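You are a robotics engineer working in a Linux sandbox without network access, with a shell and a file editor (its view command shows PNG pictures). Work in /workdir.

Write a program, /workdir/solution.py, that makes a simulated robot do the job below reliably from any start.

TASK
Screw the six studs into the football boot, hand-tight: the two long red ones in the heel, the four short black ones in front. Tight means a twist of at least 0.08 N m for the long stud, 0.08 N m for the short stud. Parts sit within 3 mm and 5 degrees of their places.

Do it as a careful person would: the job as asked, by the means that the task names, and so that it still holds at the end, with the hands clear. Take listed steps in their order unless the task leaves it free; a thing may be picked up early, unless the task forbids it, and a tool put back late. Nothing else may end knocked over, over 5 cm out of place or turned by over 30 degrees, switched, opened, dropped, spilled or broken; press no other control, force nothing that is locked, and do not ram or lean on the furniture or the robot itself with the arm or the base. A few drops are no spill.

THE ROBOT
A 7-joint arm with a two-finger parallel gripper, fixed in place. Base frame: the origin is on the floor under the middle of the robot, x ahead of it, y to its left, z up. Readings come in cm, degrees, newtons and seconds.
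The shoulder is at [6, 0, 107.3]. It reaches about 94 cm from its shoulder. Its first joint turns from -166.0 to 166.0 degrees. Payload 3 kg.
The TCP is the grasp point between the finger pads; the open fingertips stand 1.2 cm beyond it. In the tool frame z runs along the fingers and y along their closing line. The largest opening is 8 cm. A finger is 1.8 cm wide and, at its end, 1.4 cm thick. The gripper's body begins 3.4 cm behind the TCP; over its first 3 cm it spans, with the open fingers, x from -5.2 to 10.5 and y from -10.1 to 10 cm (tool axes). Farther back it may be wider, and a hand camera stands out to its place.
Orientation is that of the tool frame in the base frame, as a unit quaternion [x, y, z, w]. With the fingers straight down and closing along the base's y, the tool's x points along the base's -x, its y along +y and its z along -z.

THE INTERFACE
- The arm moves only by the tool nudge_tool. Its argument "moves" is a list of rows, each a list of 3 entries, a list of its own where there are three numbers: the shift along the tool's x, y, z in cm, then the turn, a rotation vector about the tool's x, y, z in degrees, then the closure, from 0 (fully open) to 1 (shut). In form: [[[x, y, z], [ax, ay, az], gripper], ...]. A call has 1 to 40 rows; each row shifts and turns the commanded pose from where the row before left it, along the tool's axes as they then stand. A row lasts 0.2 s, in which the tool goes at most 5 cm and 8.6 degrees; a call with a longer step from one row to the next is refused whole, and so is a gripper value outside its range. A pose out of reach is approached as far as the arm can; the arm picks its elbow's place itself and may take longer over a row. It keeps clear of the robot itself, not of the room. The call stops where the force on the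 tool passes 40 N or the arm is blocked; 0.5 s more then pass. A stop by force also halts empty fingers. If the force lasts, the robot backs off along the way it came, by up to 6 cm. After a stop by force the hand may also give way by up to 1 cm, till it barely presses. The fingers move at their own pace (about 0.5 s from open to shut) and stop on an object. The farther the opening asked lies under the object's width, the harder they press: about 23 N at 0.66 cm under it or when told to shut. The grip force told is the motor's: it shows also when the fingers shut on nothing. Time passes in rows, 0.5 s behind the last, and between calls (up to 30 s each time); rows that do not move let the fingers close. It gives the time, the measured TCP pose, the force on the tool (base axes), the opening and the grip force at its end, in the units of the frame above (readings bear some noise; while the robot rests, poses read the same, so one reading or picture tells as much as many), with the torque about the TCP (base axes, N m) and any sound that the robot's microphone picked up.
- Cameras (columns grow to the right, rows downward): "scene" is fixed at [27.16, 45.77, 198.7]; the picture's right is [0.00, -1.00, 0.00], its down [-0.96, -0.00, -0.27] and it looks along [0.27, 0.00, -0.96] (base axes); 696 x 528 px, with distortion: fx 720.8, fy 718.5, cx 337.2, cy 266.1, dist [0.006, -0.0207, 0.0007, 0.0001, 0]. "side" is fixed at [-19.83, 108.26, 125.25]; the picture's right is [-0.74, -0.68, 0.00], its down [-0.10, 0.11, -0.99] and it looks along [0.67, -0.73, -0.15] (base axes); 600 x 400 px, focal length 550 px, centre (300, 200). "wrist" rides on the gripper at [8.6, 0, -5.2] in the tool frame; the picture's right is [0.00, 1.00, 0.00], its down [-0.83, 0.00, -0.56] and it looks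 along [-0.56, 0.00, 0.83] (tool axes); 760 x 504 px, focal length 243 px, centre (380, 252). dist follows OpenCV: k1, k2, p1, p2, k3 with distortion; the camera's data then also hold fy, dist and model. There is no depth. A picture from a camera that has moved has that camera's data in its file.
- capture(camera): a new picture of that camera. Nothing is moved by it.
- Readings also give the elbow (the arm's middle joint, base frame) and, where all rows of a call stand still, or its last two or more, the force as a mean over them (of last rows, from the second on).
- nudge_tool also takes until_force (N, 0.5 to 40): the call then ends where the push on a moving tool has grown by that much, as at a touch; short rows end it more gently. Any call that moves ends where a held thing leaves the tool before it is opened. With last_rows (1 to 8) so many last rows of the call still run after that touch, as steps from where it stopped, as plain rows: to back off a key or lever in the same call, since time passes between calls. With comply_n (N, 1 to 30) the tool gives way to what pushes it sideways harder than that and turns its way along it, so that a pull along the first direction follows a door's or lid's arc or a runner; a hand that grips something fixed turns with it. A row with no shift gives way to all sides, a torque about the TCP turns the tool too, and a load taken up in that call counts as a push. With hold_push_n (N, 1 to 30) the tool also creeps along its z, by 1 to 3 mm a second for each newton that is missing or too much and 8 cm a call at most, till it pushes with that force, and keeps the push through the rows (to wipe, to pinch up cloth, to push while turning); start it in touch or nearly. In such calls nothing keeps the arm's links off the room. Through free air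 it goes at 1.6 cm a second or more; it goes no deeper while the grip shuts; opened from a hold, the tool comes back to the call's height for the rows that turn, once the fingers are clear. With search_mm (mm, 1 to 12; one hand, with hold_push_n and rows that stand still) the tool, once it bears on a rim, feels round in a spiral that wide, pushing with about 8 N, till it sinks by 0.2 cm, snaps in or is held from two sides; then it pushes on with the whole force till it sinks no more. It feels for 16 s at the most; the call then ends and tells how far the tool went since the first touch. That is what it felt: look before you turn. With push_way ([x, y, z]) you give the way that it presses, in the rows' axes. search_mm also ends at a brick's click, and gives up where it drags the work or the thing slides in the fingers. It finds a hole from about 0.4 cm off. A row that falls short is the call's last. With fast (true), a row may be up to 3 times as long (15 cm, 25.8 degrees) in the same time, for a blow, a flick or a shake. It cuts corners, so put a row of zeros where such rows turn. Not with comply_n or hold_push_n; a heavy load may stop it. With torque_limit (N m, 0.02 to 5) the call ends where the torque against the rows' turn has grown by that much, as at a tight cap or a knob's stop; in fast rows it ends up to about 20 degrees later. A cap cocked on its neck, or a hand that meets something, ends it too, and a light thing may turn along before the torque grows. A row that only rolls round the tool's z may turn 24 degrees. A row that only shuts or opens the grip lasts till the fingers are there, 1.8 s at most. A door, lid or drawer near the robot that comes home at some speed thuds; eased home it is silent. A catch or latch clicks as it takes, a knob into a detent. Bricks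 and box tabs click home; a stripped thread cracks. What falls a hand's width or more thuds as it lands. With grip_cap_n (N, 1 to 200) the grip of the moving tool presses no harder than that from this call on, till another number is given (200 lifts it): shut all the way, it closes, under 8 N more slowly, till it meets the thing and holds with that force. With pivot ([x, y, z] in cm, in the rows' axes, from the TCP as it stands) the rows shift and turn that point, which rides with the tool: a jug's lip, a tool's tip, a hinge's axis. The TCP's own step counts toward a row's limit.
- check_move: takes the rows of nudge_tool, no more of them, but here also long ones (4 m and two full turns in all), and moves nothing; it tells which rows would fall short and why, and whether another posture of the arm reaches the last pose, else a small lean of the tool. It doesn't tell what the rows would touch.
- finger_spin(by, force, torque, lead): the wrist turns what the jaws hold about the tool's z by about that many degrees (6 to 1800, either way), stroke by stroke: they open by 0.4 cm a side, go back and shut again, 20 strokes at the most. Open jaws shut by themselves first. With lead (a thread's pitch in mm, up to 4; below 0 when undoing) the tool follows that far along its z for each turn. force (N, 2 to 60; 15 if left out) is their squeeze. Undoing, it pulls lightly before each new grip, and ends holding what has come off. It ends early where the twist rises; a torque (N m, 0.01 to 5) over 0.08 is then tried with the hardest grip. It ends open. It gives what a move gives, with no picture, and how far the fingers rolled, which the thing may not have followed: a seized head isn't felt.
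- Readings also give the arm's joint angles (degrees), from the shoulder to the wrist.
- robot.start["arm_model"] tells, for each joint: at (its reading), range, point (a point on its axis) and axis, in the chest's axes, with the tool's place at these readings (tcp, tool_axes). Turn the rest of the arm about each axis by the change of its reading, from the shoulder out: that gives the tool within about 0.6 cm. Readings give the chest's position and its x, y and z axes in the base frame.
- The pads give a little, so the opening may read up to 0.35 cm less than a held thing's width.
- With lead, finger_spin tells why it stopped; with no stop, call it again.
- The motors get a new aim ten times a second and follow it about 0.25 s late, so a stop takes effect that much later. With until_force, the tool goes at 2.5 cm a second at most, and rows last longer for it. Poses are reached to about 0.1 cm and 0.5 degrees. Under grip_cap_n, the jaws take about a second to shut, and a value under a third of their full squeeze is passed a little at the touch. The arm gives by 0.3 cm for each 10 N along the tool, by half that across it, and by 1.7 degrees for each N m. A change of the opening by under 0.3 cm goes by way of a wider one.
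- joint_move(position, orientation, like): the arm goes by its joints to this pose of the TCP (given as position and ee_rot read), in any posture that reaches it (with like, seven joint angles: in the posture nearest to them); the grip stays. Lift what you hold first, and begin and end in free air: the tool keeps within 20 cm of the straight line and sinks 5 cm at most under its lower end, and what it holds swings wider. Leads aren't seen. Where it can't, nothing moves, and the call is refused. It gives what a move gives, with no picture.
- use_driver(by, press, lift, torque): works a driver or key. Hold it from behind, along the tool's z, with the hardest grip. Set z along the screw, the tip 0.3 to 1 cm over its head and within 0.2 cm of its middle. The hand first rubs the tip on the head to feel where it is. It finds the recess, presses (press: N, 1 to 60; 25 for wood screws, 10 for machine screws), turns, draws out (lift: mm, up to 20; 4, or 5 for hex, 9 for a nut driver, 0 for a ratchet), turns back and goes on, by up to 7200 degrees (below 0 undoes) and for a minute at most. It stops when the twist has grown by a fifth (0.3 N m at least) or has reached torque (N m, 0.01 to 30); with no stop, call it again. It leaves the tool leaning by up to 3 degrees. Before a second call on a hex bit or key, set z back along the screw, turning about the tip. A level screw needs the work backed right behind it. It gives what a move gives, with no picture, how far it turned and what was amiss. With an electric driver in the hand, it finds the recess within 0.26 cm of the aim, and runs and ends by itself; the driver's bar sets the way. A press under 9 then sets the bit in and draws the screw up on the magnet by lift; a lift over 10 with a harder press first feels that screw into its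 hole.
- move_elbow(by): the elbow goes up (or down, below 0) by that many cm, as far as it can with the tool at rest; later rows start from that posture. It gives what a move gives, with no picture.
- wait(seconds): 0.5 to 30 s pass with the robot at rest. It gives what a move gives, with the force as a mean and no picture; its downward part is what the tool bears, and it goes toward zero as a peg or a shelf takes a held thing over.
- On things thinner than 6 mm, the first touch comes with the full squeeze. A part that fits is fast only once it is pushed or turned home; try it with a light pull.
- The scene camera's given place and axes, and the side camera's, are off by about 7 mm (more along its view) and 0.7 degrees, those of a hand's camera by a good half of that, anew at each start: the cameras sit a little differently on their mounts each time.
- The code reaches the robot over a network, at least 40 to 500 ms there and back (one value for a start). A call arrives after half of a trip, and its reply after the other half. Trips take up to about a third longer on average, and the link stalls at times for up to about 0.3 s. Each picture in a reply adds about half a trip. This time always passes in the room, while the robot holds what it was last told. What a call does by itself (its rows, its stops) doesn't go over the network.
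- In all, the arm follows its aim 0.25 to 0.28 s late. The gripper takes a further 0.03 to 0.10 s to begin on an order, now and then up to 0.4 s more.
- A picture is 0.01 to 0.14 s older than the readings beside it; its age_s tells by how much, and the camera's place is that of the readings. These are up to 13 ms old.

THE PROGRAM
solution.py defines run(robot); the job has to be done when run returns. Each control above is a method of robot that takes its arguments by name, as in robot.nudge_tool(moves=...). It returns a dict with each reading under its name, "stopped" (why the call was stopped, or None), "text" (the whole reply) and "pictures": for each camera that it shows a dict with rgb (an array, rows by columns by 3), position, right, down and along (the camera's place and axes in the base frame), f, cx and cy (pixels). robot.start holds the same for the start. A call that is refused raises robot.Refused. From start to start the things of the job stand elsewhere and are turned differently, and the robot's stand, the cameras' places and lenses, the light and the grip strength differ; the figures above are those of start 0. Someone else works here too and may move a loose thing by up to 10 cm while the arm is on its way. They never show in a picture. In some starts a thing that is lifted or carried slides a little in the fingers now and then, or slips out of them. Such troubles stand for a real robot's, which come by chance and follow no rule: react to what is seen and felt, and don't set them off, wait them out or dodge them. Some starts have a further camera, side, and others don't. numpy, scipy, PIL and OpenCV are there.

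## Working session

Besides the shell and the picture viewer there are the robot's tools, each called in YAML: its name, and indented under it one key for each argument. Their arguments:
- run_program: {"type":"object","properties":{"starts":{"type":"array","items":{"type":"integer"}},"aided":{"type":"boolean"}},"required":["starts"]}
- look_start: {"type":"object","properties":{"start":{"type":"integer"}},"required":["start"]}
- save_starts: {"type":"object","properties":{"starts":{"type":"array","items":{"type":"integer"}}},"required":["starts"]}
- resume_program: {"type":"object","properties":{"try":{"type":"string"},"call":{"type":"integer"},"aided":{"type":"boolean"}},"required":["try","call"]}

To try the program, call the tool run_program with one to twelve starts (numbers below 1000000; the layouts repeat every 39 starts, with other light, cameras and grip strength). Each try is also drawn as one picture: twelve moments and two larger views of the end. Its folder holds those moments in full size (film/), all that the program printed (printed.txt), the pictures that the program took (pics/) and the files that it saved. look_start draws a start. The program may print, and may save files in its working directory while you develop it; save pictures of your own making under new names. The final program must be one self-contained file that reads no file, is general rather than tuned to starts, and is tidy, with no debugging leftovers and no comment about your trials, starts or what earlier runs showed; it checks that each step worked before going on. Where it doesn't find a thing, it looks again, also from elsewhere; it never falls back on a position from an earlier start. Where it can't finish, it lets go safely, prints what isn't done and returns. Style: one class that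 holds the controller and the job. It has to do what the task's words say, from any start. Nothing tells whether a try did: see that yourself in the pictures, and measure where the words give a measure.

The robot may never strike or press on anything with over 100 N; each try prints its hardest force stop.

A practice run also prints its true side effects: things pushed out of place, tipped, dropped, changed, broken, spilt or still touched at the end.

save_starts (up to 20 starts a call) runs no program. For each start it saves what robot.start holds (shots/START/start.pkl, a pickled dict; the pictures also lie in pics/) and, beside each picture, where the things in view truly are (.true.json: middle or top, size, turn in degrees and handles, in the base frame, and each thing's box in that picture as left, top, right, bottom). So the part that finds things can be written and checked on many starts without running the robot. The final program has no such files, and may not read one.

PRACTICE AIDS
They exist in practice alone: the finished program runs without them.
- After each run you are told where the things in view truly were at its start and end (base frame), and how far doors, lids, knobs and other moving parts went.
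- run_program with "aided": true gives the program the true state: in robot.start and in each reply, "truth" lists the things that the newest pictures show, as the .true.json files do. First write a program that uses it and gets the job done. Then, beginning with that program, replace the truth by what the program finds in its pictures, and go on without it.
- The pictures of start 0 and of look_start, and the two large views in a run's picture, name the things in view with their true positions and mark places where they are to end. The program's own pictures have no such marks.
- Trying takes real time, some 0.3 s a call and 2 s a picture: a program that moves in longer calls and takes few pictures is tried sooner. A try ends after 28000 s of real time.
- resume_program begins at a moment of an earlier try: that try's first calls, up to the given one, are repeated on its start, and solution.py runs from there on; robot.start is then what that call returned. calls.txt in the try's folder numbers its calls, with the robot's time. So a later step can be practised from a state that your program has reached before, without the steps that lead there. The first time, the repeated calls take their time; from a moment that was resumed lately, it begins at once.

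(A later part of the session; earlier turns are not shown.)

```bash
cd /workdir; sed -n 800,1140p src/main.py
```

```text
        red = ramp(redness, 0.5, 0.85)
        tint = min(np.percentile(blueness[rim], 35), -0.25)
        stud = np.maximum(red, ramp(blueness / tint, 0.85, 0.3))
        pale = (stud > 0.5) & (red < 0.5) & (light > usual)
        patches = cv2.connectedComponents(pale.astype(np.uint8))[1]
        background = pale & np.isin(patches, patches[crop.radius > 1.9])
        crop.clear[cv2.dilate(background.astype(np.uint8), np.ones((4, 4))) > 0] = 0
        rgb = rgb * np.minimum(1, 1.05 * usual / light)[..., None] / (0.6 * usual)
        core = (stud > 0.8) & (crop.radius < 1.2) & (crop.clear[..., 0] > 0)
        crop.body = np.percentile(rgb.mean(2)[core], 35) if core.any() else 0.6
        metal = stud * (1 - red) * ramp(rgb.mean(2) - crop.body, 0.15, 0.85)
        crop.rgb = rgb.astype(np.float32)
        crop.kinds = np.dstack([stud, red, metal]).astype(np.float32)
        crop.clutter = self.fill_in(crop.kinds, rim * crop.clear[..., 0], 4)

    def draw_stud(self, crop, stud, middle, turn):
        """A picture of labels: 0 nothing, 1 shank, 2 cap, 3 and 4 flange, 5 the hexagon's top,
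        6 to 11 its sides."""
        seat = middle - turn @ self.stud_middle(stud.long)
        eye, top = (crop.eye - seat) @ turn, self.BODY_TOP[stud.long]
        pixels = self.project(crop, stud.points @ turn.T + seat)
        pixels = np.rint(((pixels + 0.5) * self.SUBPIXELS - 0.5) * 16).astype(np.int32)
        shank, under, over, foot, head, cap = np.split(pixels, [36, 54, 72, 78, 84])
        sides = np.flatnonzero(heading(np.arange(30.0, 360, 60)) @ eye > 0.8).tolist()
        hexagon = [(np.r_[foot[[k, (k + 1) % 6]], head[[k, (k + 1) % 6]]], 6 + k) for k in sides]
        parts = [[(shank, 1)], [(np.r_[under, over], 3), (over if eye[2] > 0.1 else under, 4)],
                 hexagon + [(head, 5)] * bool(eye[2] > top), [(cap, 2)]]
        nearest = np.searchsorted([0, self.FLANGE, top], eye[2])
        labels = np.zeros((self.CROP * self.SUBPIXELS,) * 2, np.uint8)
        for i in sorted(range(4), key=lambda i: -abs(i - nearest)):
            for outline, label in parts[i]:
                cv2.fillConvexPoly(labels, cv2.convexHull(outline), label, 8, 4)
        return labels

    def paint(self, crop, labels, palette):
        """The labels in a palette's colours, as sharp as the close-up."""
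        image = cv2.resize(np.take(palette, labels, 0), (self.CROP,) * 2,
                           interpolation=cv2.INTER_AREA)
        return cv2.GaussianBlur(image, (0, 0), crop.blur)

    def fit_colours(self, crop, stud, labels):
        """The colours of the drawn faces, and the background, that explain the close-up best.
        On a black stud only the shank and the cap may be bright."""
        cover = self.paint(crop, labels, np.eye(12, dtype=np.float32))
        bare = cv2.erode((cover[..., 0] > 0.97) * crop.clear[..., 0], np.ones((2, 2)))
        behind = self.fill_in(crop.rgb, bare, 2)
        faces = (cover[..., 1:] * crop.clear).reshape(-1, 11)
        rest = ((crop.rgb - cover[..., :1] * behind) * crop.clear).reshape(-1, 3)
        body = faces[:, 2:].sum(1) ** 2
        plain = body @ rest / (body.sum() + 1e-3)
        palette = np.zeros((12, 4), np.float32)
        palette[0, 3] = 1
        palette[1:, :3] = plain + np.linalg.solve(faces.T @ faces + 0.5 * np.eye(11),
                                                  faces.T @ (rest - faces.sum(1)[:, None] * plain))
        if not stud.long:
            light = palette[1:, :3].mean(1) - crop.body
            allowed = light.clip([0.15, 0.5] + [-0.5] * 9, [2, 2] + [0.25] * 9)
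            palette[1:, :3] += (allowed - light)[:, None]
        return palette, behind

    def differences(self, crops, stud, middle, turn, colours=None):
        """Differences between the close-ups and the drawn stud: in kinds of colour alone, or,
        with colours (one entry for each close-up; None fits them anew), in the pictures too."""
        kinds = np.zeros((12, 4), np.float32)
        kinds[0, 3], kinds[1:, 0], kinds[3:, 1] = 1, 1, stud.long
        kinds[1:3, 2] = (0.4, 0.7) if stud.long else (0.65, 0.9)
        parts = []
        for i, crop in enumerate(crops):
            labels = self.draw_stud(crop, stud, middle, turn)
            drawn = self.paint(crop, labels, kinds)
            miss = (drawn[..., :3] + drawn[..., 3:] * crop.clutter - crop.kinds) * crop.clear
            parts.append(0.35 * miss)
            if colours:
                palette, behind = colours[i] or self.fit_colours(crop, stud, labels)
                drawn = self.paint(crop, labels, palette)
                miss = (drawn[..., :3] + drawn[..., 3:] * behind - crop.rgb) * crop.clear
                parts.append(miss / np.sqrt(1 + 4 * miss ** 2))
        return np.ravel(parts)

    def mismatch(self, crops, stud, middle, turn, exact=True):
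        colours = [None] * len(crops) if exact else None
        return np.sum(self.differences(crops, stud, middle, turn, colours) ** 2)

    def refine(self, crops, stud, middle, turn, steps, exact=True, rounds=3):
        """Improves a pose by multiples of steps (rows of shift and rotation vector).
        Returns the mismatch and the pose."""
        def pose(x):
            return middle + x @ steps[:, :3], rotation(x @ steps[:, 3:]) @ turn

        def misses(x):
            return self.differences(crops, stud, *pose(x), colours)

        x, colours = np.zeros(len(steps)), None
        for _ in range(rounds):
            if exact:
                colours = [self.fit_colours(crop, stud, self.draw_stud(crop, stud, *pose(x)))
                           for crop in crops]
            now = misses(x).astype(float)
            cost = now @ now
            slopes = np.array([misses(x + d) - misses(x - d) for d in np.eye(len(x))], float) / 2
            normal = slopes @ slopes.T
            normal += (0.01 * np.trace(normal) / len(x) + 1e-6) * np.eye(len(x))
            step, start = -np.linalg.solve(normal, slopes @ now), x
            for factor in (0.5, 1, 2, 4):
                trial = np.sum(misses(start + factor * step) ** 2, dtype=float)
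                if trial < cost:
                    x, cost = start + factor * step, trial
            if abs(x - start).max() < 0.15:
                break
        return cost, *pose(x)

    def polish(self, crops, stud, middle, turn, upright):
        """Finds how the hexagon is turned, and refines the pose on the pictures' own colours."""
        steps = np.diag([0.04] * 3 + [3.0] * 3)[[0, 1, 2, 5] if upright else slice(6)]
        for _ in range(2):
            spins = [turn @ rotation(angle * UP) for angle in np.arange(-30, 30, 7.5)]
            turn = min(spins, key=lambda spin: self.mismatch(crops, stud, middle, spin))
            cost, middle, turn = self.refine(crops, stud, middle, turn, steps)
        return cost, middle, turn

    def likeness(self, crop, stud):
        """How well the stud's colour fills its drawn outline and stands out from the rest."""
        inside = self.paint(crop, self.draw_stud(crop, stud, stud.middle, stud.turn),
                            (np.arange(12) > 2).astype(np.float32)) * crop.clear[..., 0]
        colour = crop.kinds[..., 1] if stud.long else crop.kinds[..., 0] - crop.kinds[..., 1]
        around = (crop.radius > 1.5) * (crop.radius < 1.9) * crop.clear[..., 0]
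        return ((colour * inside).sum() / (inside.sum() + 5)
                - 0.7 * (colour * around).sum() / (around.sum() + 5))

    def triangulate(self, views, stud):
        """Where the rays through the stud's patch of colour meet."""
        middle = stud.middle
        for _ in range(3):
            normal, target = 0.02 * np.eye(3), 0.02 * middle
            for crop in [self.close_up(view, middle) for view in views]:
                patch = np.maximum(crop.kinds - crop.clutter, 0)[..., int(stud.long)]
                patch = patch * crop.clear[..., 0] * (crop.radius < 1.7) + 1e-6
                m = cv2.moments(patch.astype(np.float32))
                ray = unit(np.linalg.solve(crop.matrix, [m["m10"], m["m01"], m["m00"]]))
                across = np.eye(3) - np.outer(ray, ray)
                normal, target = normal + across, target + across @ crop.eye
            middle = np.linalg.solve(normal, target)
        if size(middle - stud.middle) > 3:
            raise RuntimeError("the stud is not where it was")
        return middle

    def fit_pose(self, views, stud):
        """Sets the stud's pose from views of it, trying all ways in which it may rest."""
        stud.points, middle = self.stud_points(stud.long), self.triangulate(views, stud)
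        crops = [self.close_up(view, middle) for view in views]
        rests = (36, 10), (68, 12), (100, 18), (126, 12), (152, 8), (180, 1)
        turns = [Rotation.from_euler("ZY", (azimuth, tilt), degrees=True).as_matrix()
                 for tilt, count in rests for azimuth in np.arange(count) * 360 / count]
        seeds = []
        for turn in sorted(turns, key=lambda t: self.mismatch(crops, stud, middle, t, False)):
            if len(seeds) < 4 and all(turn[:, 2] @ seed[:, 2] < 0.7 for seed in seeds):
                seeds.append(turn)
        shifts = 0.06 * np.eye(6)[:3]
        rough = [self.refine(crops, stud, middle, np.eye(3), shifts, exact=False, rounds=4)]
        for turn in seeds:
            steps = np.vstack([shifts, np.c_[np.zeros((2, 3)), 5 * turn.T[:2]]])
            rough.append(self.refine(crops, stud, middle, turn, steps, exact=False, rounds=4))
        cost, middle, turn = self.polish(crops, stud, *rough[0][1:], upright=True)
        fits, least = [(0.88 * cost, middle, turn)], min(fit[0] for fit in rough)
        fits += [self.polish(crops, stud, middle, turn, upright=False)
                 for cost, middle, turn in rough[1:] if cost < 1.5 * least and turn[2, 2] < 0.98]
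        _, stud.middle, stud.turn = min(fits, key=lambda fit: fit[0])
        if min(self.likeness(crop, stud) for crop in crops) < 0.3:
            raise RuntimeError("the stud is not where it was")

    def has_moved(self, crop, stud):
        """Whether a close-up shows the stud gone, or plainly elsewhere."""
        if crop.clear[crop.radius < 1].mean() < 0.5:
            return False
        sight = unit(stud.middle - crop.eye)
        right = unit(np.cross(sight, UP))
        steps = 0.06 * np.array([np.r_[right, STILL], np.r_[np.cross(sight, right), STILL]])
        cost, middle, _ = self.refine([crop], stud, stud.middle, stud.turn, steps, rounds=6)
        better = cost < 0.55 * self.mismatch([crop], stud, stud.middle, stud.turn)
        return self.likeness(crop, stud) < 0.25 or (better and size(middle - stud.middle) > 0.3)

    def inspect(self, stud):
        """Looks at a stud closely from two sides and finds its pose; returns the views."""
        yaw, tilt, distance = combinations(np.arange(0, 360, 15), np.arange(-24, 25, 12),
                                           (6.5, 9, 12, 15))
        turns = attitude(yaw, tilt)
        places = stud.middle - turns[:, :, 2] * distance[:, None]
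        sights = unit(places + turns @ self.CAMERA - stud.middle)
        lines = stud.middle + sights[:, None] * np.array([1.5, 3, 5, 7, 9, 11, 13])[:, None]
        free = self.gap(lines, stud).min(1)
        wish = distance / 4 + 3 * ramp(free, 1.3, 0.5) + abs(angle_of(sights[:, 2]) - 38) / 20
        wish[free < 0.3] = np.inf
        views = []
        for _ in range(2):
            cost = wish + self.rate(places, turns, self.width)
            best = cost.argmin()
            if np.isinf(cost[best]):
                raise RuntimeError("the stud cannot be seen from close by")
            self.travel(places[best], turns[best])
            views.append(self.look())
            wish = wish + 8 * ramp(angle_of(sights @ sights[best]), 55, 0)
        self.fit_pose(views, stud)
        return views

    # ------------------------------------------------------------------ picking up

    def grip_place(self, seat, axis, turn, lean, start):
        """The TCP for pads that begin at start along the axis of a stud, held at that lean."""
        reach = abs(heading(lean)[..., :2]) @ self.PAD_HALF[::-1]
        return seat + axis * np.asarray(start + reach)[..., None] - self.PAD_MIDDLE * turn[..., 2]

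    def attempts_at(self, stud):
        return [attempt for attempt in self.attempts if size(attempt.middle - stud.middle) < 1]

    def possible_grips(self, stud, socket):
        """Grips with their costs. Best is one on the hexagon from which the stud can go straight
        in (direct), next one from which it can be propped up, last one askew to its axis."""
        axis = stud.turn[:, 2]
        seat = stud.middle - stud.turn @ self.stud_middle(stud.long)
        flats = stud.turn[:, :2] @ heading(np.arange(0.0, 180, 60))[:, :2].T
        square = bearing(flats[:, 0]) + 30 if axis[2] > 0.97 else bearing(axis)
        along_boot = self.yaw + np.add(*combinations((0, 90, 180, 270), (-5, 0, 5)))
        yaw, tilt, on_hexagon, lift, aside = combinations(
            np.r_[square + np.arange(0, 360, 15), along_boot], np.r_[-37:-26:3.5, -22.5:46:7.5],
            (1, 0), np.arange(0, 1.3, 0.15), (0, -0.4, 0.4))
        turns = attitude(yaw, tilt)
        local, closing = axis @ turns, turns[:, :, 1]
        skew = 90 - angle_of(abs(local[:, 1]))
        lean = np.degrees(np.arctan2(local[:, 0], -local[:, 2]))
        along, askew = unit(axis - local[:, 1:2] * closing), skew > 20

        start = np.where(on_hexagon, self.PAD_OVER_SEAT, -0.2)
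        places = self.grip_place(seat, along, turns, lean, start)
        places[askew] = stud.middle - self.PAD_MIDDLE * turns[askew, :, 2]
        places += closing * np.sum((stud.middle - places) * closing, 1, keepdims=True)
        places += lift[:, None] * UP + aside[:, None] * heading(yaw)

        touch = seat + along * np.where(on_hexagon, self.BODY_TOP[stud.long] - 0.15, 0.09)[:, None]
        touch[askew] = stud.middle
        on_pad = np.einsum("ni,nij->nj", touch - places, turns)[:, ::2] - (0, self.PAD_MIDDLE)
        bite = (self.PAD_HALF - abs(on_pad)).min(1)

        leans = np.arange(-50, 51, 10)
        can_enter = np.interp(lean, leans, [self.sweep(socket, t) is not None for t in leans])
        direct = ((on_hexagon > 0) & (skew < 12) & (abs(lean) < 52) & (aside == 0)
                  & (can_enter > 0.99))
        can_prop = ~askew & (lean < self.PROPPED_TILT + 47) & (lean > -self.PROPPED_TILT - 35)
        cost = np.select([direct, can_prop],
                         [abs(lean) / 25 + angle_of(abs(closing @ flats).max(1)) / 15,
                          6 + 2 * on_hexagon],
                         12 + 2 * on_hexagon + np.maximum(abs(lean) - 125, 0) / 10)
        cost += np.minimum(skew, 110 - skew) / 8 + 3 * ramp(bite, 0.4, 0.05)
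        cost += abs(tilt) / 60 + lift + 4 * abs(aside)
        for attempt in self.attempts_at(stud):
            cost[size(turn_between(attempt.turn, turns)) < 20] += 3
        cost[(bite < 0.08) | (askew & (on_hexagon > 0))] = np.inf
        return Record(places=places, turns=turns, cost=cost, direct=direct, askew=askew)

    def plan_grip(self, stud, socket):
        """The best grip that has room; where room is short, the fingers open less."""
        grips, best = self.possible_grips(stud, socket), Record(cost=np.inf)
        order = grips.cost.argsort()[:np.isfinite(grips.cost).sum()]
        for batch, (play, risk, extra), askew in itertools.product(
                np.split(order, np.arange(150, len(order), 150)),
                ((1.2, 0, 0), (0.65, 0, 1.2), (0.65, 0.35, 6)), (False, True)):
            some, opening = batch[grips.askew[batch] == askew], play + (2.5 if askew else 1.9)
            if not len(some) or grips.cost[some[0]] + extra > best.cost:
                continue
            places, turns = grips.places[some], grips.turns[some]
            cost = grips.cost[some] + extra + self.rate(places, turns, opening, stud,
                                                        -self.APPROACH * turns[:, :, 2], risk)
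            i = cost.argmin()
            if cost[i] < best.cost:
                best = Record(cost=cost[i], place=places[i], turn=turns[i], opening=opening,
                              direct=grips.direct[some[i]], askew=askew)
        return best

    def widen_trench(self, stud):
        """If the stud lies between the boot and the rack, draws the rack a little away from it."""
        top, yaw, length, width, _ = self.rack
        along, across = heading(yaw), heading(yaw + 90)
        x, y = (stud.middle - top) @ along, (stud.middle - top) @ across
        if self.rack_shifts > 1 or abs(x) > length + 2 or not 0 < y - width < 2.2:
            return False
        offset, tilt, dip = combinations((-11, -8, -5.5, -3.5, 3.5, 5.5, 8, 11),
                                         (-30, -33.5, -37), (0.5, 0.8))
        turns = attitude(yaw - 90, tilt)
        tips = (top + (x + offset)[:, None] * along - dip[:, None] * UP
                + (width + 0.25 - dip * np.tan(np.radians(tilt)))[:, None] * across)
        places, back = tips - turns @ (0.9, 0, 1.2), -self.APPROACH * turns[:, :, 2]
        cost = self.rate(places, turns, 0, approach=back, risk=0.35) + abs(offset) / 5 - 3 * dip
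        cost[abs(x + offset) > length] = np.inf
        best = cost.argmin()
        if np.isinf(cost[best]):
            return False
        self.set_fingers(0)
        self.travel(places[best] + back[best], turns[best])
        self.settle(places[best] + back[best], turns[best], within=0.15)
        self.glide(places[best], turns[best], step=0.3, until_force=3)
        self.rack_shifts += 1
        self.glide(self.place - 2.0 * across, step=0.2, until_force=12)
        self.glide(self.place + 0.5 * across + 0.5 * UP)
        return True

    def look_again(self, stud, views):
        """Checks and refines the stud's pose with one more view; returns how far it shifts."""
        before = stud.middle
        crops = [self.close_up(view, before) for view in views + [self.look()]]
        moved = self.has_moved(crops[-1], stud)
        upright = stud.turn[2, 2] > 0.9999
        _, stud.middle, stud.turn = self.polish(crops, stud, before, stud.turn, upright)
        if moved or size(stud.middle - before) > 0.4:
            raise RuntimeError("the stud is not where it was")
        off_propped = self.PROPPED_TILT - angle_of(stud.turn[2, 2])
        if abs(off_propped) < 8:
            stud.turn = rotation(off_propped * unit(np.cross(UP, stud.turn[:, 2]))) @ stud.turn
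        return stud.middle - before

    def grasp(self, stud, grip):
        """Shuts the fingers on the stud, which they centre and lay flat between them."""
        opening = self.set_fingers(0)
        self.studs = [other for other in self.studs if other is not stud]
        if not 1.3 < opening < 2.9:
            raise RuntimeError("the fingers did not get the stud")
        stud.middle = (stud.middle - self.place) @ self.turn * (1, 0, 1)
        stud.turn = self.turn.T @ stud.turn
        if not grip.askew:
            axis = unit(stud.turn[:, 2] * (1, 0, 1))
            stud.turn = np.column_stack([(0, 1, 0), np.cross(axis, (0, 1, 0)), axis])
        self.held, self.lifts = stud, self.lifts + 1
        return opening

    def pick_up(self, stud, views, socket):
        """Takes an inspected stud; tells whether it is held so that it can go into the socket."""
        grip = self.plan_grip(stud, socket)
        if (grip.cost > 30 or len(self.attempts_at(stud)) > 2) and self.widen_trench(stud):
            raise RuntimeError("the rack had to be shifted to make room")
        if np.isinf(grip.cost):
            raise RuntimeError("there is no room to take the stud")
        self.attempts[-1] = Record(middle=stud.middle, turn=grip.turn)
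        back = -self.APPROACH * grip.turn[:, 2]
```

```bash
cd /workdir; sed -n 1140,1476p src/main.py
```

```text
        back = -self.APPROACH * grip.turn[:, 2]
        self.set_fingers(grip.opening)
        self.travel(grip.place + back, grip.turn)
        place = grip.place + self.look_again(stud, views) * (1, 1, 0.5)
        self.settle(place + back, grip.turn, within=0.15)
        if not self.glide(place, grip.turn, step=0.4, until_force=5):
            self.settle(place, grip.turn, within=0.12)
        elif size(self.place - place) > 0.25:
            raise RuntimeError("something is in the fingers' way")
        opening = self.grasp(stud, grip)
        if self.glide(self.place + 2.5 * UP, step=0.5, until_force=15):
            raise RuntimeError("the stud does not come free")
        self.attempts.pop()
        return grip.direct and opening < self.ON_FLANGE

    # ------------------------------------------------------------------ setting down

    def free_spots(self):
        """Places on the counter with room around them, and a cost for each one that is crowded,
        near an edge or far off."""
        rows, columns = 5 * np.array(np.nonzero(self.free_counter[::5, ::5] > 2.5))
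        spots = self.map_point(columns, rows)
        cost = (2 * ramp(self.gap(spots + 9 * UP), 9, 3)
                + 2 * ramp(self.free_counter[rows, columns], 7, 2.5)
                + 4 * ramp(self.inner_distance(self.worktop)[rows, columns], 8, 2.5)
                + 6 * ramp(size((spots - self.shoulder)[:, :2]), 68, 84)
                + size(spots - self.place) / 60)
        chosen, clear = [], self.gap(spots + 3 * UP) > 2.9
        while clear.any() and len(chosen) < 14:
            chosen.append(np.where(clear, cost, np.inf).argmin())
            clear &= size(spots - spots[chosen[-1]]) > 3.5
        if not chosen:
            raise RuntimeError("there is no free counter")
        return spots[chosen], cost[chosen]

    def plan_set_down(self):
        """The pose that puts the held stud on the counter: propped up if the hand can tilt
        enough for that, else lying, and pointing where the next grip has room."""
        stud, (spots, spot_cost), tilts = self.held, self.free_spots(), np.arange(-30, 46, 3.0)
        slants = angle_of((attitude(0, tilts) @ stud.turn[:, 2])[:, 2])
        tilt_cost = (np.minimum(abs(slants - self.PROPPED_TILT) / 2, 6 + abs(slants - 97) / 8)
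                     + abs(tilts) / 40)
        spot, yaw, choice = (values.astype(int) for values in combinations(
            np.arange(len(spots)), np.arange(0, 360, 20), tilt_cost.argsort()[[0, 1, 2, 4, 7]]))
        turns = attitude(yaw, tilts[choice])
        points = stud.middle + (stud.points - self.stud_middle(stud.long)) @ stud.turn.T
        places = spots[spot] - (turns @ stud.middle) * (1, 1, 0)
        places[:, 2] -= (points @ turns[:, 2].T).min(0)
        cost = (spot_cost[spot] + tilt_cost[choice]
                + self.rate(places + 0.45 * UP, turns, 3.0, approach=2 * UP))
        if np.isinf(cost.min()):
            raise RuntimeError("there is no room to set the stud down")
        good = np.flatnonzero(cost < cost.min() + 10)
        pointing, next_cost = bearing(turns[good] @ stud.turn[:, 2]), np.full(len(good), 10.0)
        for grips in (attitude(pointing, -22), attitude(pointing + 180, 30)):
            next_cost = np.minimum(next_cost, self.rate(spots[spot[good]] + 2.3 * UP, grips, 3.0,
                                                        approach=-self.APPROACH * grips[:, :, 2]))
        best = good[(cost[good] + next_cost).argmin()]
        return places[best], turns[best]

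    def set_down(self):
        stud, (place, turn) = self.held, self.plan_set_down()
        self.travel(place + 2 * UP, turn)
        self.glide(place + 1.0 * UP, turn, step=0.3, until_force=3)
        self.glide(place - 0.5 * UP, turn, step=0.08, until_force=2.5)
        stud.middle = self.place + self.turn @ stud.middle
        self.set_fingers(self.reading["opening"] + 1.2)
        self.studs.insert(0, stud)
        self.glide(self.place - self.APPROACH * turn[:, 2], step=0.8)

    # ------------------------------------------------------------------ screwing in

    def socket_pose(self, socket, yaw, lean, height):
        """The pose that holds a stud whose seat is that high over the socket."""
        seat, turn = self.sockets[socket] + height * UP, attitude(yaw, lean)
        return self.grip_place(seat, UP, turn, lean, self.PAD_OVER_SEAT), turn

    def sweep(self, socket, lean):
        """The longest clockwise stroke possible over a socket at that lean: first yaw and span."""
        yaws = np.arange(360.0, 0, -10)
        places, turns = self.socket_pose(socket, yaws, lean, 0.1)
        held, self.held = self.held, None
        free = np.isfinite(self.rate(places, turns, self.STROKE_OPENING, approach=2 * UP))
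        self.held = held
        joints = self.postures(places, turns)[0]
        onward = free & np.roll(free, -1) & (abs(np.roll(joints, -1, 0) - joints).max(1) < 25)
        spans = [np.r_[np.roll(onward, -i), False].argmin() for i in range(len(yaws))]
        first = int(np.argmax(spans))
        return (yaws[first], 10 * spans[first]) if spans[first] > 1 else None

    def caught(self):
        """Whether the thread's mouth holds the shank from two sides."""
        start, side, stops = self.place + 0.03 * UP, self.turn[:, 1], []
        for way in (1, -1):
            if not self.glide(start + 0.4 * way * side, step=0.05, until_force=3.5):
                self.glide(start)
                return False
            stops.append(self.place)
        return size(stops[0] - stops[1]) < 0.3

    def feel_for_thread(self):
        """Slides the shank in a widening spiral until the thread's mouth holds it."""
        if self.caught():
            return True
        part = np.sqrt(np.arange(1, 71) / 70)
        spiral = self.place + heading(1080 * part) * 0.7 * part[:, None]
        for arc in np.split(spiral, [20, 45]):
            self.glide(arc[0], step=0.1, until_force=3)
            if self.follow(arc, [self.turn] * len(arc), until_force=3) and self.caught():
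                return True
        return False

    def start_thread(self, socket):
        """Sets the held stud's shank into the socket and gives it a first turn."""
        stud = self.held
        shank_end = stud.middle - stud.turn @ (self.stud_middle(stud.long) + self.SHANK * UP)
        for error in (0, 6, -6):
            lean = np.degrees(np.arctan2(stud.turn[0, 2], -stud.turn[2, 2])) + error
            stroke = self.sweep(socket, lean)
            if stroke is None:
                continue
            turn = attitude(stroke[0], lean)
            place = self.sockets[socket] - turn @ shank_end
            self.travel(place + 1.5 * UP, turn)
            self.settle(place + 1.0 * UP, turn)
            touched = self.glide(place - 0.7 * UP, turn, step=0.1, until_force=3)
            if touched and self.feel_for_thread():
                self.glide(self.place - 0.5 * UP, step=0.06, until_force=3)
                self.sockets[socket, :2] = (self.place + self.turn @ shank_end)[:2]
                self.standing[socket] = Record(height=self.SHANK + 0.05, flat=None)
                self.stroke(socket, min(stroke[1], 180))
                return
            self.glide(self.place + 1.5 * UP, step=0.5)
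        raise RuntimeError("the thread was not found")

    def turn_about(self, socket, angle, push=0.0, step=23.5, **guards):
        """Turns the hand clockwise about the socket; tells whether a guard ended that."""
        hole, upright = self.sockets[socket], self.turn[2, 2] < -0.9995
        count = int(abs(angle) / (step if upright else min(step, 8.3))) + 1
        if upright:
            shift = ((hole - self.place) * (1, 1, 0) - push * UP) @ self.turn
            return self.nudge([(shift, STILL)] + [(STILL, angle / count * UP)] * count, **guards)
        spins = rotation(-angle * np.arange(1, count + 1)[:, None] / count * UP)
        places = hole + spins @ (self.place - hole) - push * UP
        return self.follow(places, spins @ self.turn, **guards)

    def centre_socket(self, socket):
        """Shut fingers show where the stud stands along their closing line."""
        line = unit(self.turn[:, 1] * (1, 1, 0))
        self.sockets[socket] += 0.8 * line * (line @ (self.place - self.sockets[socket]))

    def stroke(self, socket, angle):
        """Turns the gripped stud and lets go of it; tells whether it was tight. A rise of
        the twist counts only if a slow turn after it meets the full torque too."""
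        stud, start = self.standing[socket], bearing(self.turn[:, 1])
        self.centre_socket(socket)
        for way, push, step in ((angle, 0.08, 23.5), (16, 0, 1.0)):
            missing = max(self.TIGHT_TORQUE - self.reading["moment"][2], 0.05)
            tight = self.turn_about(socket, way, push, step, torque_limit=missing)
            if not tight:
                break
            self.nudge([(STILL, STILL)] * 3)
        self.centre_socket(socket)
        end, on_corners = bearing(self.turn[:, 1]), self.reading["opening"] > 1.72
        stud.height -= (angle / 2 + wrap(start - end - angle / 2)) / 360 * self.PITCH
        stud.flat = end + 90 + 30 * on_corners
        self.set_fingers(self.STROKE_OPENING)
        return tight

    def best_stroke(self, socket):
        """The lean, first yaw and span of the strokes that suit a socket best."""
        strokes = [(lean, *stroke) for lean in (0, -10, 10, -17, 17, -24, 24, -31, 31)
                   if (stroke := self.sweep(socket, lean)) and stroke[1] >= 70]
        if not strokes:
            raise RuntimeError("there is no room to turn the stud")
        return max(strokes, key=lambda stroke: stroke[2] - 1.5 * abs(stroke[0]))

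    def tighten(self, socket):
        """Turns the standing stud in, stroke by stroke, until the wrist feels it tight.
        Each stroke begins as much later as brings the pads onto flats of the hexagon."""
        stud, (lean, first, span) = self.standing[socket], self.best_stroke(socket)
        for _ in range(60):
            late = (first - stud.flat + 3) % 60 - 3
            place, turn = self.socket_pose(socket, first - late, lean, max(stud.height, 0))
            tilt, yaw = 90 - angle_of(self.turn[2, 0]), bearing(self.turn[:, 1]) + 90
            if abs(tilt - lean) < 2 and size(self.place - self.sockets[socket]) < 2.7:
                self.turn_about(socket, late - ((first - yaw + 30) % 360 - 30))
            else:
                self.glide(self.place + 2 * UP, step=0.8)
                self.travel(place + 2 * UP, turn)
                self.settle(place + 2 * UP, turn)
                if self.glide(place, turn, step=0.4, until_force=5):
                    raise RuntimeError("something is in the fingers' way")
            self.settle(place, turn)
            opening = self.set_fingers(0)
            if opening < 1.3 or not -0.3 < stud.height < 1:
                raise RuntimeError("the stud does not go in")
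            if opening > self.ON_FLANGE:
                stud.height = max(stud.height, 0) + 0.15
                self.set_fingers(self.STROKE_OPENING)
            elif self.stroke(socket, span - late):
                return
        raise RuntimeError("the stud does not get tight")

    def height_seen(self, socket):
        """How far the seat of the stud under the hand is seen to stand over the sole."""
        long = socket in self.HEEL
        stud = Record(long=long, points=self.stud_points(long))
        middle = self.sockets[socket] + self.stud_middle(long)
        crop = self.close_up(self.look(), middle)
        steps = np.array([np.r_[0.04 * UP, STILL], np.r_[STILL, 3 * UP]])
        fits = [self.refine([crop], stud, middle + height * UP, rotation(spin * UP), steps)
                for height, spin in itertools.product((0, 0.25, 0.5), (0, 20, 40))]
        _, stud.middle, stud.turn = min(fits, key=lambda fit: fit[0])
        return stud.middle[2] - middle[2] if self.likeness(crop, stud) > 0.3 else np.inf

    # ------------------------------------------------------------------ the job

    def adopt(self, stud):
        """Takes note of an inspected stud that already stands in a socket of its kind."""
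        offsets = stud.middle - self.stud_middle(stud.long) - self.sockets
        socket = int(size(offsets).argmin())
        if (stud.long != (socket in self.HEEL) or stud.turn[2, 2] < 0.98
                or np.any(abs(offsets[socket]) > (0.35, 0.35, 0.9))):
            return False
        flat = bearing(stud.turn[:, 0]) + 90
        self.standing[socket] = Record(height=offsets[socket, 2], flat=flat)
        self.studs = [other for other in self.studs if other is not stud]
        return True

    def fetch(self, socket):
        """Starts a stud in the socket, or brings one into a better pose for that."""
        studs = [stud for stud in self.studs if stud.long == (socket in self.HEEL)]
        if not studs:
            raise RuntimeError("no stud of that kind is in sight")
        on_sole = [stud.middle[2] > self.origin[2] for stud in studs]
        failures = [len(self.attempts_at(stud)) for stud in studs]
        stud = studs[np.argmin(np.array(failures) - 2 * np.array(on_sole))]
        self.attempts.append(Record(middle=stud.middle, turn=np.eye(3)))
        self.set_fingers(6.0)
        views = self.inspect(stud)
        if self.adopt(stud):
            self.set_fingers(self.STROKE_OPENING)
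        elif self.pick_up(stud, views, socket):
            self.start_thread(socket)
        else:
            self.set_down()

    def finish(self, socket):
        """Tightens the socket's stud, and checks that it is down on the sole."""
        self.tighten(socket)
        self.glide(self.place + 2.5 * UP, step=0.8)
        if min(self.standing[socket].height, self.height_seen(socket)) > 0.15:
            raise RuntimeError("the stud binds before it is down on the sole")
        self.done.add(socket)
        print(f"The {self.SOCKET_NAMES[socket]} stud is in and tight.")

    def let_go(self):
        """Frees the hand without dropping anything, and draws it back. A stud that does not
        follow a light pull has caught its thread and stays where it is."""
        if self.held and not self.glide(self.place + 2 * UP, step=0.3, until_force=8):
            try:
                self.set_down()
                return
            except RuntimeError:
                if self.held:
                    below = self.place + (self.counter - self.place[2]) * UP
                    self.glide(below, step=0.3, until_force=3)
        if not self.width and self.reading["opening"] > 0.9:
            self.set_fingers(self.reading["opening"] + 1.1)
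        self.glide(self.place - 2.5 * self.turn[:, 2], step=0.8)
        self.set_fingers(self.STROKE_OPENING)

    def recover(self, thorough):
        """Finds out anew where the studs are that are not yet tight."""
        self.let_go()
        views = self.look_around(thorough)
        self.standing = {k: self.standing[k] for k in self.done}
        self.survey(views)
        self.troubled = False

    def fit(self, socket):
        """Works on a socket until its stud is tight or there have been too many setbacks."""
        setbacks = 0
        for _ in range(14):
            if socket in self.done or setbacks > 3:
                return
            try:
                if self.troubled:
                    self.recover(thorough=setbacks > 1)
                if socket in self.standing:
                    self.finish(socket)
                else:
                    self.fetch(socket)
            except self.troubles as trouble:
                print(f"At the {self.SOCKET_NAMES[socket]} socket:", trouble)
                self.troubled, setbacks = True, setbacks + 1

    def fit_all(self):
        """Goes over the open sockets again as long as studs can be picked up for them."""
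        for _ in range(4):
            lifts = self.lifts
            for socket in range(6):
                self.fit(socket)
            if self.lifts == lifts:
                return

    def withdraw(self):
        """Leaves the hand empty and clear of the boot."""
        for _ in range(3):
            try:
                if self.troubled:
                    self.let_go()
                self.travel(*self.view_pose(9, -3, 0, 0, 0, 26))
                return
            except self.troubles as trouble:
                print("Drawing back:", trouble)
                self.troubled = True

    def run(self):
        try:
            self.find_boot()
            self.survey(self.measure_boot() + self.look_around())
        except self.troubles as trouble:
            print("The job cannot be begun:", trouble)
        else:
            self.fit_all()
            self.withdraw()
        missing = [name for k, name in enumerate(self.SOCKET_NAMES) if k not in self.done]
        if missing:
            print("Not done: the stud of these sockets is not in and tight:", ", ".join(missing))
        else:
            print("All six studs are in and tight.")


def run(robot):
    StudFitter(robot).run()
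```

run_program:
  starts: [224,228]

```text
start 224: the program ran to its end; ended at 2432 s after 1132 calls; force stops 1, the hardest at 40 N; side effects: none; picture: runs/035_start224/film.png
truly, at the start (base frame, cm): long stud middle [65.6, 26.7, 92.3], turned -41.0 degrees; long stud middle [80.8, 13.7, 92.3], turned -41.0 degrees; short stud middle [59.6, 44.0, 91.0], turned 15.0 degrees; short stud middle [69.4, 23.5, 92.0], turned -41.0 degrees; short stud middle [73.2, 20.2, 92.0], turned -41.0 degrees; short stud middle [77.0, 17.0, 92.0], turned -41.0 degrees
truly, at the end (base frame, cm): long stud middle [69.5, 40.3, 101.5], turned 95.0 degrees; long stud middle [66.3, 37.1, 101.5], turned 99.0 degrees; short stud middle [82.4, 27.6, 101.2], turned 115.0 degrees; short stud middle [78.6, 23.8, 101.2], turned 127.0 degrees; short stud middle [74.6, 27.9, 101.2], turned -114.0 degrees; short stud middle [78.7, 32.0, 101.2], turned -122.0 degrees; stud block middle [71.2, 21.9, 90.8], turned -41.0 degrees; leaflet middle [68.9, 63.9, 103.3], turned -30.0 degrees; soap dispenser pump middle [105.9, 44.9, 105.8], slid to -0.0 (shut 0.0, open 1.3)
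truly, parts that move: soap dispenser pump slides from 0 (shut) to 13 (open) mm: -0 at the start, -0 to -0 on the way, -0 at the end; right shoe cupboard door turns from 0 (shut) to 108 (open) degrees: 0 at the start, 0 to 0 on the way, 0 at the end; left shoe cupboard door turns from 0 (shut) to 108 (open) degrees: 0 at the start, 0 to 0 on the way, 0 at the end
done [0, 1, 2, 3, 4, 5] calls 1132 clock 2431.6

start 228: the program ran to its end; ended at 1479 s after 693 calls; force stops 0; side effects: none; picture: runs/035_start228/film.png
truly, at the start (base frame, cm): long stud middle [20.7, 69.4, 92.3], turned -45.0 degrees; long stud middle [38.8, 48.0, 90.9], turned -27.0 degrees; short stud middle [12.1, 77.6, 90.9], turned 55.0 degrees; short stud middle [24.3, 65.8, 92.0], turned -45.0 degrees; short stud middle [27.8, 62.3, 92.0], turned -45.0 degrees; short stud middle [31.3, 58.8, 92.0], turned -45.0 degrees
truly, at the end (base frame, cm): long stud middle [30.6, 79.2, 101.5], turned 20.0 degrees; long stud middle [27.4, 76.0, 101.5], turned 91.0 degrees; short stud middle [39.7, 62.7, 101.2], turned -178.0 degrees; short stud middle [35.7, 66.8, 101.2], turned 141.0 degrees; short stud middle [43.6, 66.5, 101.2], turned 139.0 degrees; short stud middle [39.8, 70.9, 101.2], turned 99.0 degrees; stud block middle [26.0, 64.1, 90.8], turned -45.0 degrees; leaflet middle [39.0, 94.7, 103.3], turned -45.0 degrees; soap dispenser pump middle [67.0, 83.8, 105.8], slid to -0.0 (shut 0.0, open 1.3)
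truly, parts that move: soap dispenser pump slides from 0 (shut) to 13 (open) mm: -0 at the start, -0 to -0 on the way, -0 at the end; right shoe cupboard door turns from 0 (shut) to 108 (open) degrees: 0 at the start, 0 to 0 on the way, 0 at the end
done [0, 1, 2, 3, 4, 5] calls 693 clock 1479.1
```

```bash
cd /workdir; cat dev/ev.sh dev/lg.sh dev/dbg.py; dev/ev.sh runs/035*
```

```text
#!/bin/bash
# events of a run
for d in "$@"; do echo "== $d"; grep -E '^(DROP|< widen|At |The job|Drawing|Not done|Trace|[A-Za-z]*Error|A view|> set_down)|SOUND|REFUSED' $d/log.txt | cut -c1-170 | uniq -c; done
#!/bin/bash
# lg.sh run from to : high-level log between call numbers ; with 4th arg also the calls
awk -v a=$2 -v b=$3 -v all=$4 '{ if (match($0,/^   #[0-9]+/)) { n=substr($0,5,RLENGTH-4)+0; if (all && n>=a && n<=b) print } else if (n>=a && n<=b) print }' runs/$1/log.txt | grep -vE '^< (fetch|finish|let_go|set_down|recover|feel)|^> (fetch|finish|feel)|^! (fetch|finish)' | sed -E "s/'//g; s/nudge //; s/ cpu[0-9.]+//; s/None //; s/, /,/g; s/stopped in row/@/; s/the force on the tool changed by as much as was asked.*/F/; s/the torque grew.*/T/" | cut -c1-${W:-170}


# ======================= development wrapper =======================
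import sys, pickle, traceback, time
class Spy:
    def __init__(s, r):
        s.r = r; s.Refused = r.Refused; s.start = r.start; s.n = 0; s.clock = 0
    def __getattr__(s, name):
        f = getattr(s.r, name)
        def g(**k):
            s.n += 1
            try: o = f(**k)
            except s.Refused as e:
                print(f'   #{s.n} {name} REFUSED {str(e)[:150]}'); raise
            if name in ('capture', 'check_move'):
                if 'truth' in o: s.truth = o['truth']
                return o
            s.clock = o.get('clock', 0)
            R = Rotation.from_quat(o['ee_rot']).as_matrix()
            opt = {a[:5]: round(float(b), 2) for a, b in k.items() if a not in ('moves', 'grip_cap_n', 'position', 'like', 'orientation')}
            print(f"   #{s.n} t{s.clock:.0f} {name[:5]} r{len(k.get('moves', []))} {opt or ''} p{np.round(o['position'], 2).tolist()} y{wrap(bearing(R[:, 1]) + 90):.0f} l{np.degrees(np.arcsin(R[2, 0])):.1f} F{o['ft_force']} M{o['moment'][2]} o{o['opening']} q3 {o['joint angles'][2]:.0f} q7 {o['joint angles'][6]:.0f}",
                  (o['stopped'] or '')[:110], ('SOUND ' + str(o['sound'])) if o.get('sound') else '')
            return o
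        return g
def show(x):
    if isinstance(x, Record):
        d = x.__dict__
        if 'middle' in d:
            t = f" tilt{np.degrees(np.arccos(np.clip(d['turn'][2, 2], -1, 1))):.0f} az{bearing(d['turn'][:, 2]):.0f} hex{(bearing(d['turn'][:, 0]) + 30) % 60 - 30:.0f}" if 'turn' in d else f" s{d.get('score', 0):.2f}"
            return f"<{'L' if d.get('long') else 'S'} {np.round(d['middle'], 2).tolist()}{t}>"
        if 'rgb' in d: return '<view>'
        return str({k: (f"y{wrap(bearing(v[:, 1]) + 90):.0f} l{np.degrees(np.arcsin(v[2, 0])):.0f}" if k == 'turn' else show(v)) for k, v in d.items()})
    if isinstance(x, (list, tuple)): return '[' + ','.join(show(v) for v in x[:8]) + ']'
    if isinstance(x, (np.ndarray, float, np.floating)): return str(np.round(x, 2).tolist())[:60]
    return str(x)
def traced(name):
    f = getattr(StudFitter, name)
    def g(self, *a, **k):
        t0 = time.process_time()
        if name in LOUD: print(f'> {name} {show(a)} #{self.robot.n}')
        if name == 'feel_for_thread': self.look()
        if name in ('fit_pose', 'survey'):
            state = {k: v for k, v in self.__dict__.items() if k not in ('robot', 'troubles')}
            state['reading'] = {k: v for k, v in self.reading.items() if k != 'pictures'}
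            pickle.dump((state, [slim(v) for v in a[0]], a[1:]), open(f'x{self.robot.n:04d}_{name}.pkl', 'wb'))
        try: o = f(self, *a, **k)
        except RuntimeError as e:
            print(f'! {name} {e}'); raise
        extra = ''
        if name == 'survey': extra = show(self.studs) + ' rack ' + show(self.rack[:2]) + ' card ' + show((self.leaflet[0] - self.origin) @ self.leaflet[1])
        if name == 'calibrate': extra = show(self.mount) + show(self.origin) + show(self.yaw)
        if name == 'fit_pose': extra = show(a[1])
        if name == 'pick_up': extra = show(self.held.middle) + ' axis ' + show(self.held.turn[:, 2])
        if name in ('tighten', 'start_thread'): extra = show(self.standing[a[0]]) + show(self.sockets[a[0]])
        print(f'< {name} {show(o)} {extra} cpu{time.process_time() - t0:.1f}')
        return o
    setattr(StudFitter, name, g)
def slim(v):
    d = dict(v.__dict__); d['rgb'] = d['rgb'].astype(np.uint8); d.pop('redness'); d.pop('blueness'); return d
LOUD = 'fetch finish pick_up set_down start_thread tighten let_go recover feel_for_thread'.split()
for _n in LOUD + 'widen_trench calibrate survey fit_pose plan_grip caught height_seen best_stroke plan_set_down'.split():
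    if hasattr(StudFitter, _n): traced(_n)
_look = StudFitter.look
def look(self):
    v = _look(self)
    who = sys._getframe(1).f_code.co_name
    if who not in ('look_at', 'measure_boot', 'inspect'):
        state = dict(held=self.held, studs=self.studs, sockets=self.sockets, origin=self.origin, yaw=self.yaw)
        pickle.dump((state, slim(v)), open(f'x{self.robot.n:04d}_{who}.pkl', 'wb'))
    return v
StudFitter.look = look
def run(robot):
    keep = sys.stdout
    sys.stdout = open('log.txt', 'w', buffering=1)
    spy = Spy(robot); F = StudFitter(spy)
    try:
        DEV(F) if 'DEV' in globals() else F.run()
    except Exception:
        traceback.print_exc(file=sys.stdout); keep.write(traceback.format_exc()[-500:])
    sys.stdout = keep
    print('done', sorted(F.done), 'calls', spy.n, 'clock', spy.clock)
== runs/035_start224
      3 At the far middle socket: the stud does not go in
      1 At the far middle socket: stopped in row 8: the force on the tool passed its limit at 40 N (the readings are from after the stop); the commanded pose is now the measured 
      1 > set_down [] #621
      1 At the near toe socket: there is no clear way to the next pose
      1 > set_down [] #648
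      1 At the far toe socket: the stud does not go in
      1 At the far toe socket: no stud of that kind is in sight
      1 At the far toe socket: the stud does not go in
== runs/035_start228
      1 > set_down [] #34
      1 At the far middle socket: the stud slipped out of the fingers
      1 > set_down [] #409
      1 > set_down [] #539
      1 > set_down [] #559
```

```bash
cd /workdir; W=200 dev/lg.sh 035_start224 0 1200 | grep -vE 'caught|plan_set_down' | head -150
```

```text
< calibrate True [0.43,-0.04,0.13,-0.1,0.16,-0.39][67.75,38.7,100.86]-44.58
< survey [<L [80.81,13.76,91.98] s1.04>,<S [73.12,20.21,92.48] s0.96>,<S [76.97,16.98,92.48] s0.94>,<S [69.28,23.43,92.48] s0.94>,<S [59.51,44.01,91.48] s0.83>,<L [65.58,26.8,91.98] s0.81>] rack [[71.
< fit_pose <L [80.75,13.73,92.48] tilt0 az0 hex-10>
> pick_up [<L [80.75,13.73,92.48] tilt0 az0 hex-10>,[<view>,<view>],0] #26
< plan_grip {cost: 0.89,place: [80.75,13.73,93.22],turn: y-100 l0,opening: 3.1,direct: True,askew: False} 
< pick_up True [0.08,-0.0,0.71] axis [-0.0,-0.0,-1.0]
> start_thread [0] #35
< start_thread {height: 0.5,flat: 220.24}[66.3,37.09,100.86]
> tighten [0] #46
< best_stroke [0,40.0,290] 
< tighten {height: 0.05,flat: 214.91}[66.29,37.08,100.86]
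< height_seen -0.06 
The near heel stud is in and tight.
< fit_pose <L [65.51,26.76,92.46] tilt0 az0 hex-9>
> pick_up [<L [65.51,26.76,92.46] tilt0 az0 hex-9>,[<view>,<view>],1] #91
< plan_grip {cost: 3.0,place: [65.47,26.74,93.31],turn: y-144 l-7,opening: 3.1,direct: True,askew: False} 
< pick_up True [0.13,-0.0,0.85] axis [-0.13,0.0,-0.99]
> start_thread [1] #98
< start_thread {height: 0.5,flat: 170.22}[69.43,40.29,100.86]
> tighten [1] #107
< best_stroke [0,40.0,290] 
< tighten {height: 0.04,flat: 151.04}[69.5,40.29,100.86]
< height_seen -0.09 
The far heel stud is in and tight.
< fit_pose <S [73.12,20.28,92.21] tilt0 az0 hex-9>
> pick_up [<S [73.12,20.28,92.21] tilt0 az0 hex-9>,[<view>,<view>],2] #157
< plan_grip {cost: 3.9,place: [73.09,20.11,93.49],turn: y81 l30,opening: 3.1,direct: True,askew: False} 
< pick_up True [-0.52,0.0,1.14] axis [0.5,-0.0,-0.87]
> start_thread [2] #164
< start_thread {height: 0.52,flat: -80.07}[74.56,27.91,100.86]
> tighten [2] #175
< best_stroke [0,30.0,290] 
< tighten {height: 0.05,flat: -58.41}[74.63,27.92,100.86]
< height_seen 0.05 
The near middle stud is in and tight.
< fit_pose <S [76.87,17.04,92.2] tilt0 az0 hex-9>
> pick_up [<S [76.87,17.04,92.2] tilt0 az0 hex-9>,[<view>,<view>],3] #234
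< plan_grip {cost: 3.44,place: [76.83,16.79,93.48],turn: y81 l45,opening: 3.1,direct: True,askew: False} 
< pick_up True [-0.71,-0.0,1.12] axis [0.71,0.0,-0.71]
> start_thread [3] #242
< start_thread {height: 0.54,flat: -49.94}[78.67,32.03,100.86]
> tighten [3] #254
< best_stroke [-24,280.0,150] 
! tighten the stud does not go in
At the far middle socket: the stud does not go in
> recover [] #398
> let_go [] #398
< survey [<S [69.14,23.57,92.48] s0.94>,<S [78.55,31.99,101.86] s0.90>,<S [59.37,43.87,91.48] s0.81>] rack [[71.13,21.89,91.68],-40.58] card 12.84
< fit_pose <S [78.6,32.01,101.48] tilt0 az0 hex29>
> tighten [3] #416
< best_stroke [-24,280.0,150] 
! tighten the stud does not go in
At the far middle socket: the stud does not go in
> recover [] #483
> let_go [] #483
< survey [<S [69.28,23.43,92.48] s0.93>,<S [59.37,43.87,91.48] s0.89>,<S [78.55,31.99,101.86] s0.89>] rack [[71.13,21.89,91.68],-40.58] card 12.84
< fit_pose <S [78.63,32.0,101.47] tilt0 az0 hex27>
> tighten [3] #506
< best_stroke [-24,280.0,150] 
! tighten the stud does not go in
At the far middle socket: the stud does not go in
> recover [] #572
> let_go [] #572
< survey [<S [69.14,23.57,92.48] s0.91>,<S [78.55,31.99,101.86] s0.89>,<S [59.37,43.87,91.48] s0.87>] rack [[71.13,21.89,91.68],-40.58] card 12.84
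< fit_pose <S [69.26,23.53,92.19] tilt0 az0 hex-9>
> pick_up [<S [69.26,23.53,92.19] tilt0 az0 hex-9>,[<view>,<view>],3] #594
< plan_grip {cost: 4.44,place: [69.19,23.48,93.38],turn: y-144 l-15,opening: 3.1,direct: True,askew: False} 
< pick_up True [0.21,-0.0,1.21] axis [-0.26,0.0,-0.97]
> start_thread [3] #602
! start_thread @ 8: the force on the tool passed its limit at 40 N (the readings are from after the stop); the commanded pose is now the measured one
At the far middle socket: @ 8: the force on the tool passed its limit at 40 N (the readings are from after the stop); the commanded pose is now the measured one
> recover [] #620
> let_go [] #620
> set_down [] #621
< survey [<S [52.28,46.93,91.48] s0.93>,<S [59.37,43.87,91.48] s0.88>,<S [78.55,31.99,101.86] s0.83>] rack [[71.13,21.89,91.68],-40.58] card 12.84
< fit_pose <S [52.44,47.23,91.03] tilt37 az81 hex19>
> pick_up [<S [52.44,47.23,91.03] tilt37 az81 hex19>,[<view>,<view>],4] #639
< plan_grip {cost: 3.14,place: [52.54,47.85,91.93],turn: y-99 l30,opening: 3.1,direct: True,askew: False} 
< pick_up True [0.04,0.0,1.19] axis [-0.08,0.0,-1.0]
> start_thread [4] #647
! start_thread there is no clear way to the next pose
At the near toe socket: there is no clear way to the next pose
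> recover [] #647
> let_go [] #647
> set_down [] #648
< survey [<S [45.05,49.28,91.48] s0.88>,<S [78.55,31.99,101.86] s0.84>,<S [59.37,43.87,91.48] s0.83>] rack [[71.13,21.89,91.68],-40.58] card 12.84
< fit_pose <S [45.17,49.61,91.05] tilt37 az63 hex27>
> pick_up [<S [45.17,49.61,91.05] tilt37 az63 hex27>,[<view>,<view>],4] #666
< plan_grip {cost: 1.81,place: [45.46,50.16,91.95],turn: y-117 l30,opening: 3.1,direct: True,askew: False} 
< pick_up True [0.11,0.0,1.04] axis [-0.08,0.0,-1.0]
> start_thread [4] #672
< start_thread {height: 0.5,flat: 139.71}[78.58,23.81,100.86]
> tighten [4] #682
< best_stroke [0,30.0,290] 
< tighten {height: 0.05,flat: 182.63}[78.63,23.78,100.86]
< height_seen -0.04 
The near toe stud is in and tight.
< fit_pose <S [78.59,32.02,101.45] tilt0 az0 hex29>
< fit_pose <S [59.5,44.03,91.18] tilt0 az0 hex-15>
> pick_up [<S [59.5,44.03,91.18] tilt0 az0 hex-15>,[<view>,<view>],5] #739
< plan_grip {cost: 2.38,place: [59.44,44.1,92.36],turn: y135 l-15,opening: 3.1,direct: True,askew: False} 
< pick_up True [0.27,0.0,1.11] axis [-0.26,0.0,-0.97]
> start_thread [5] #745
< start_thread {height: 0.52,flat: 150.05}[82.46,27.52,100.86]
> tighten [5] #760
< best_stroke [-31,270.0,140] 
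! tighten the stud does not go in
At the far toe socket: the stud does not go in
> recover [] #911
> let_go [] #911
< survey [<S [78.55,31.99,101.86] s0.82>] rack [[71.13,21.89,91.68],-40.58] card 12.84
< fit_pose <S [78.6,32.03,101.47] tilt0 az0 hex29>
At the far toe socket: no stud of that kind is in sight
> recover [] #929
> let_go [] #929
< survey [<S [82.4,27.63,101.86] s0.92>,<S [78.55,31.99,101.86] s0.86>] rack [[71.13,21.89,91.68],-40.58] card 12.84
< fit_pose <S [82.32,27.58,101.49] tilt0 az0 hex24>
> tighten [5] #951
< best_stroke [-31,270.0,140] 
! tighten the stud does not go in
At the far toe socket: the stud does not go in
> recover [] #1022
> let_go [] #1022
< survey [<S [82.26,27.49,101.86] s0.93>,<S [78.55,31.99,101.86] s0.86>] rack [[71.13,21.89,91.68],-40.58] card 12.84
< fit_pose <S [82.33,27.56,101.48] tilt0 az0 hex27>
> tighten [5] #1045
< best_stroke [-31,270.0,140] 
< tighten {height: -0.28,flat: 159.29}[82.42,27.57,100.86]
< height_seen 0.0 
The far toe stud is in and tight.
< fit_pose <S [78.61,32.01,101.41] tilt0 az0 hex27>
> tighten [3] #1116
< best_stroke [-24,280.0,150] 
< tighten {height: -0.03,flat: 235.99}[78.7,32.0,100.86]
< height_seen -0.03 
The far middle stud is in and tight.
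All six studs are in and tight.
```

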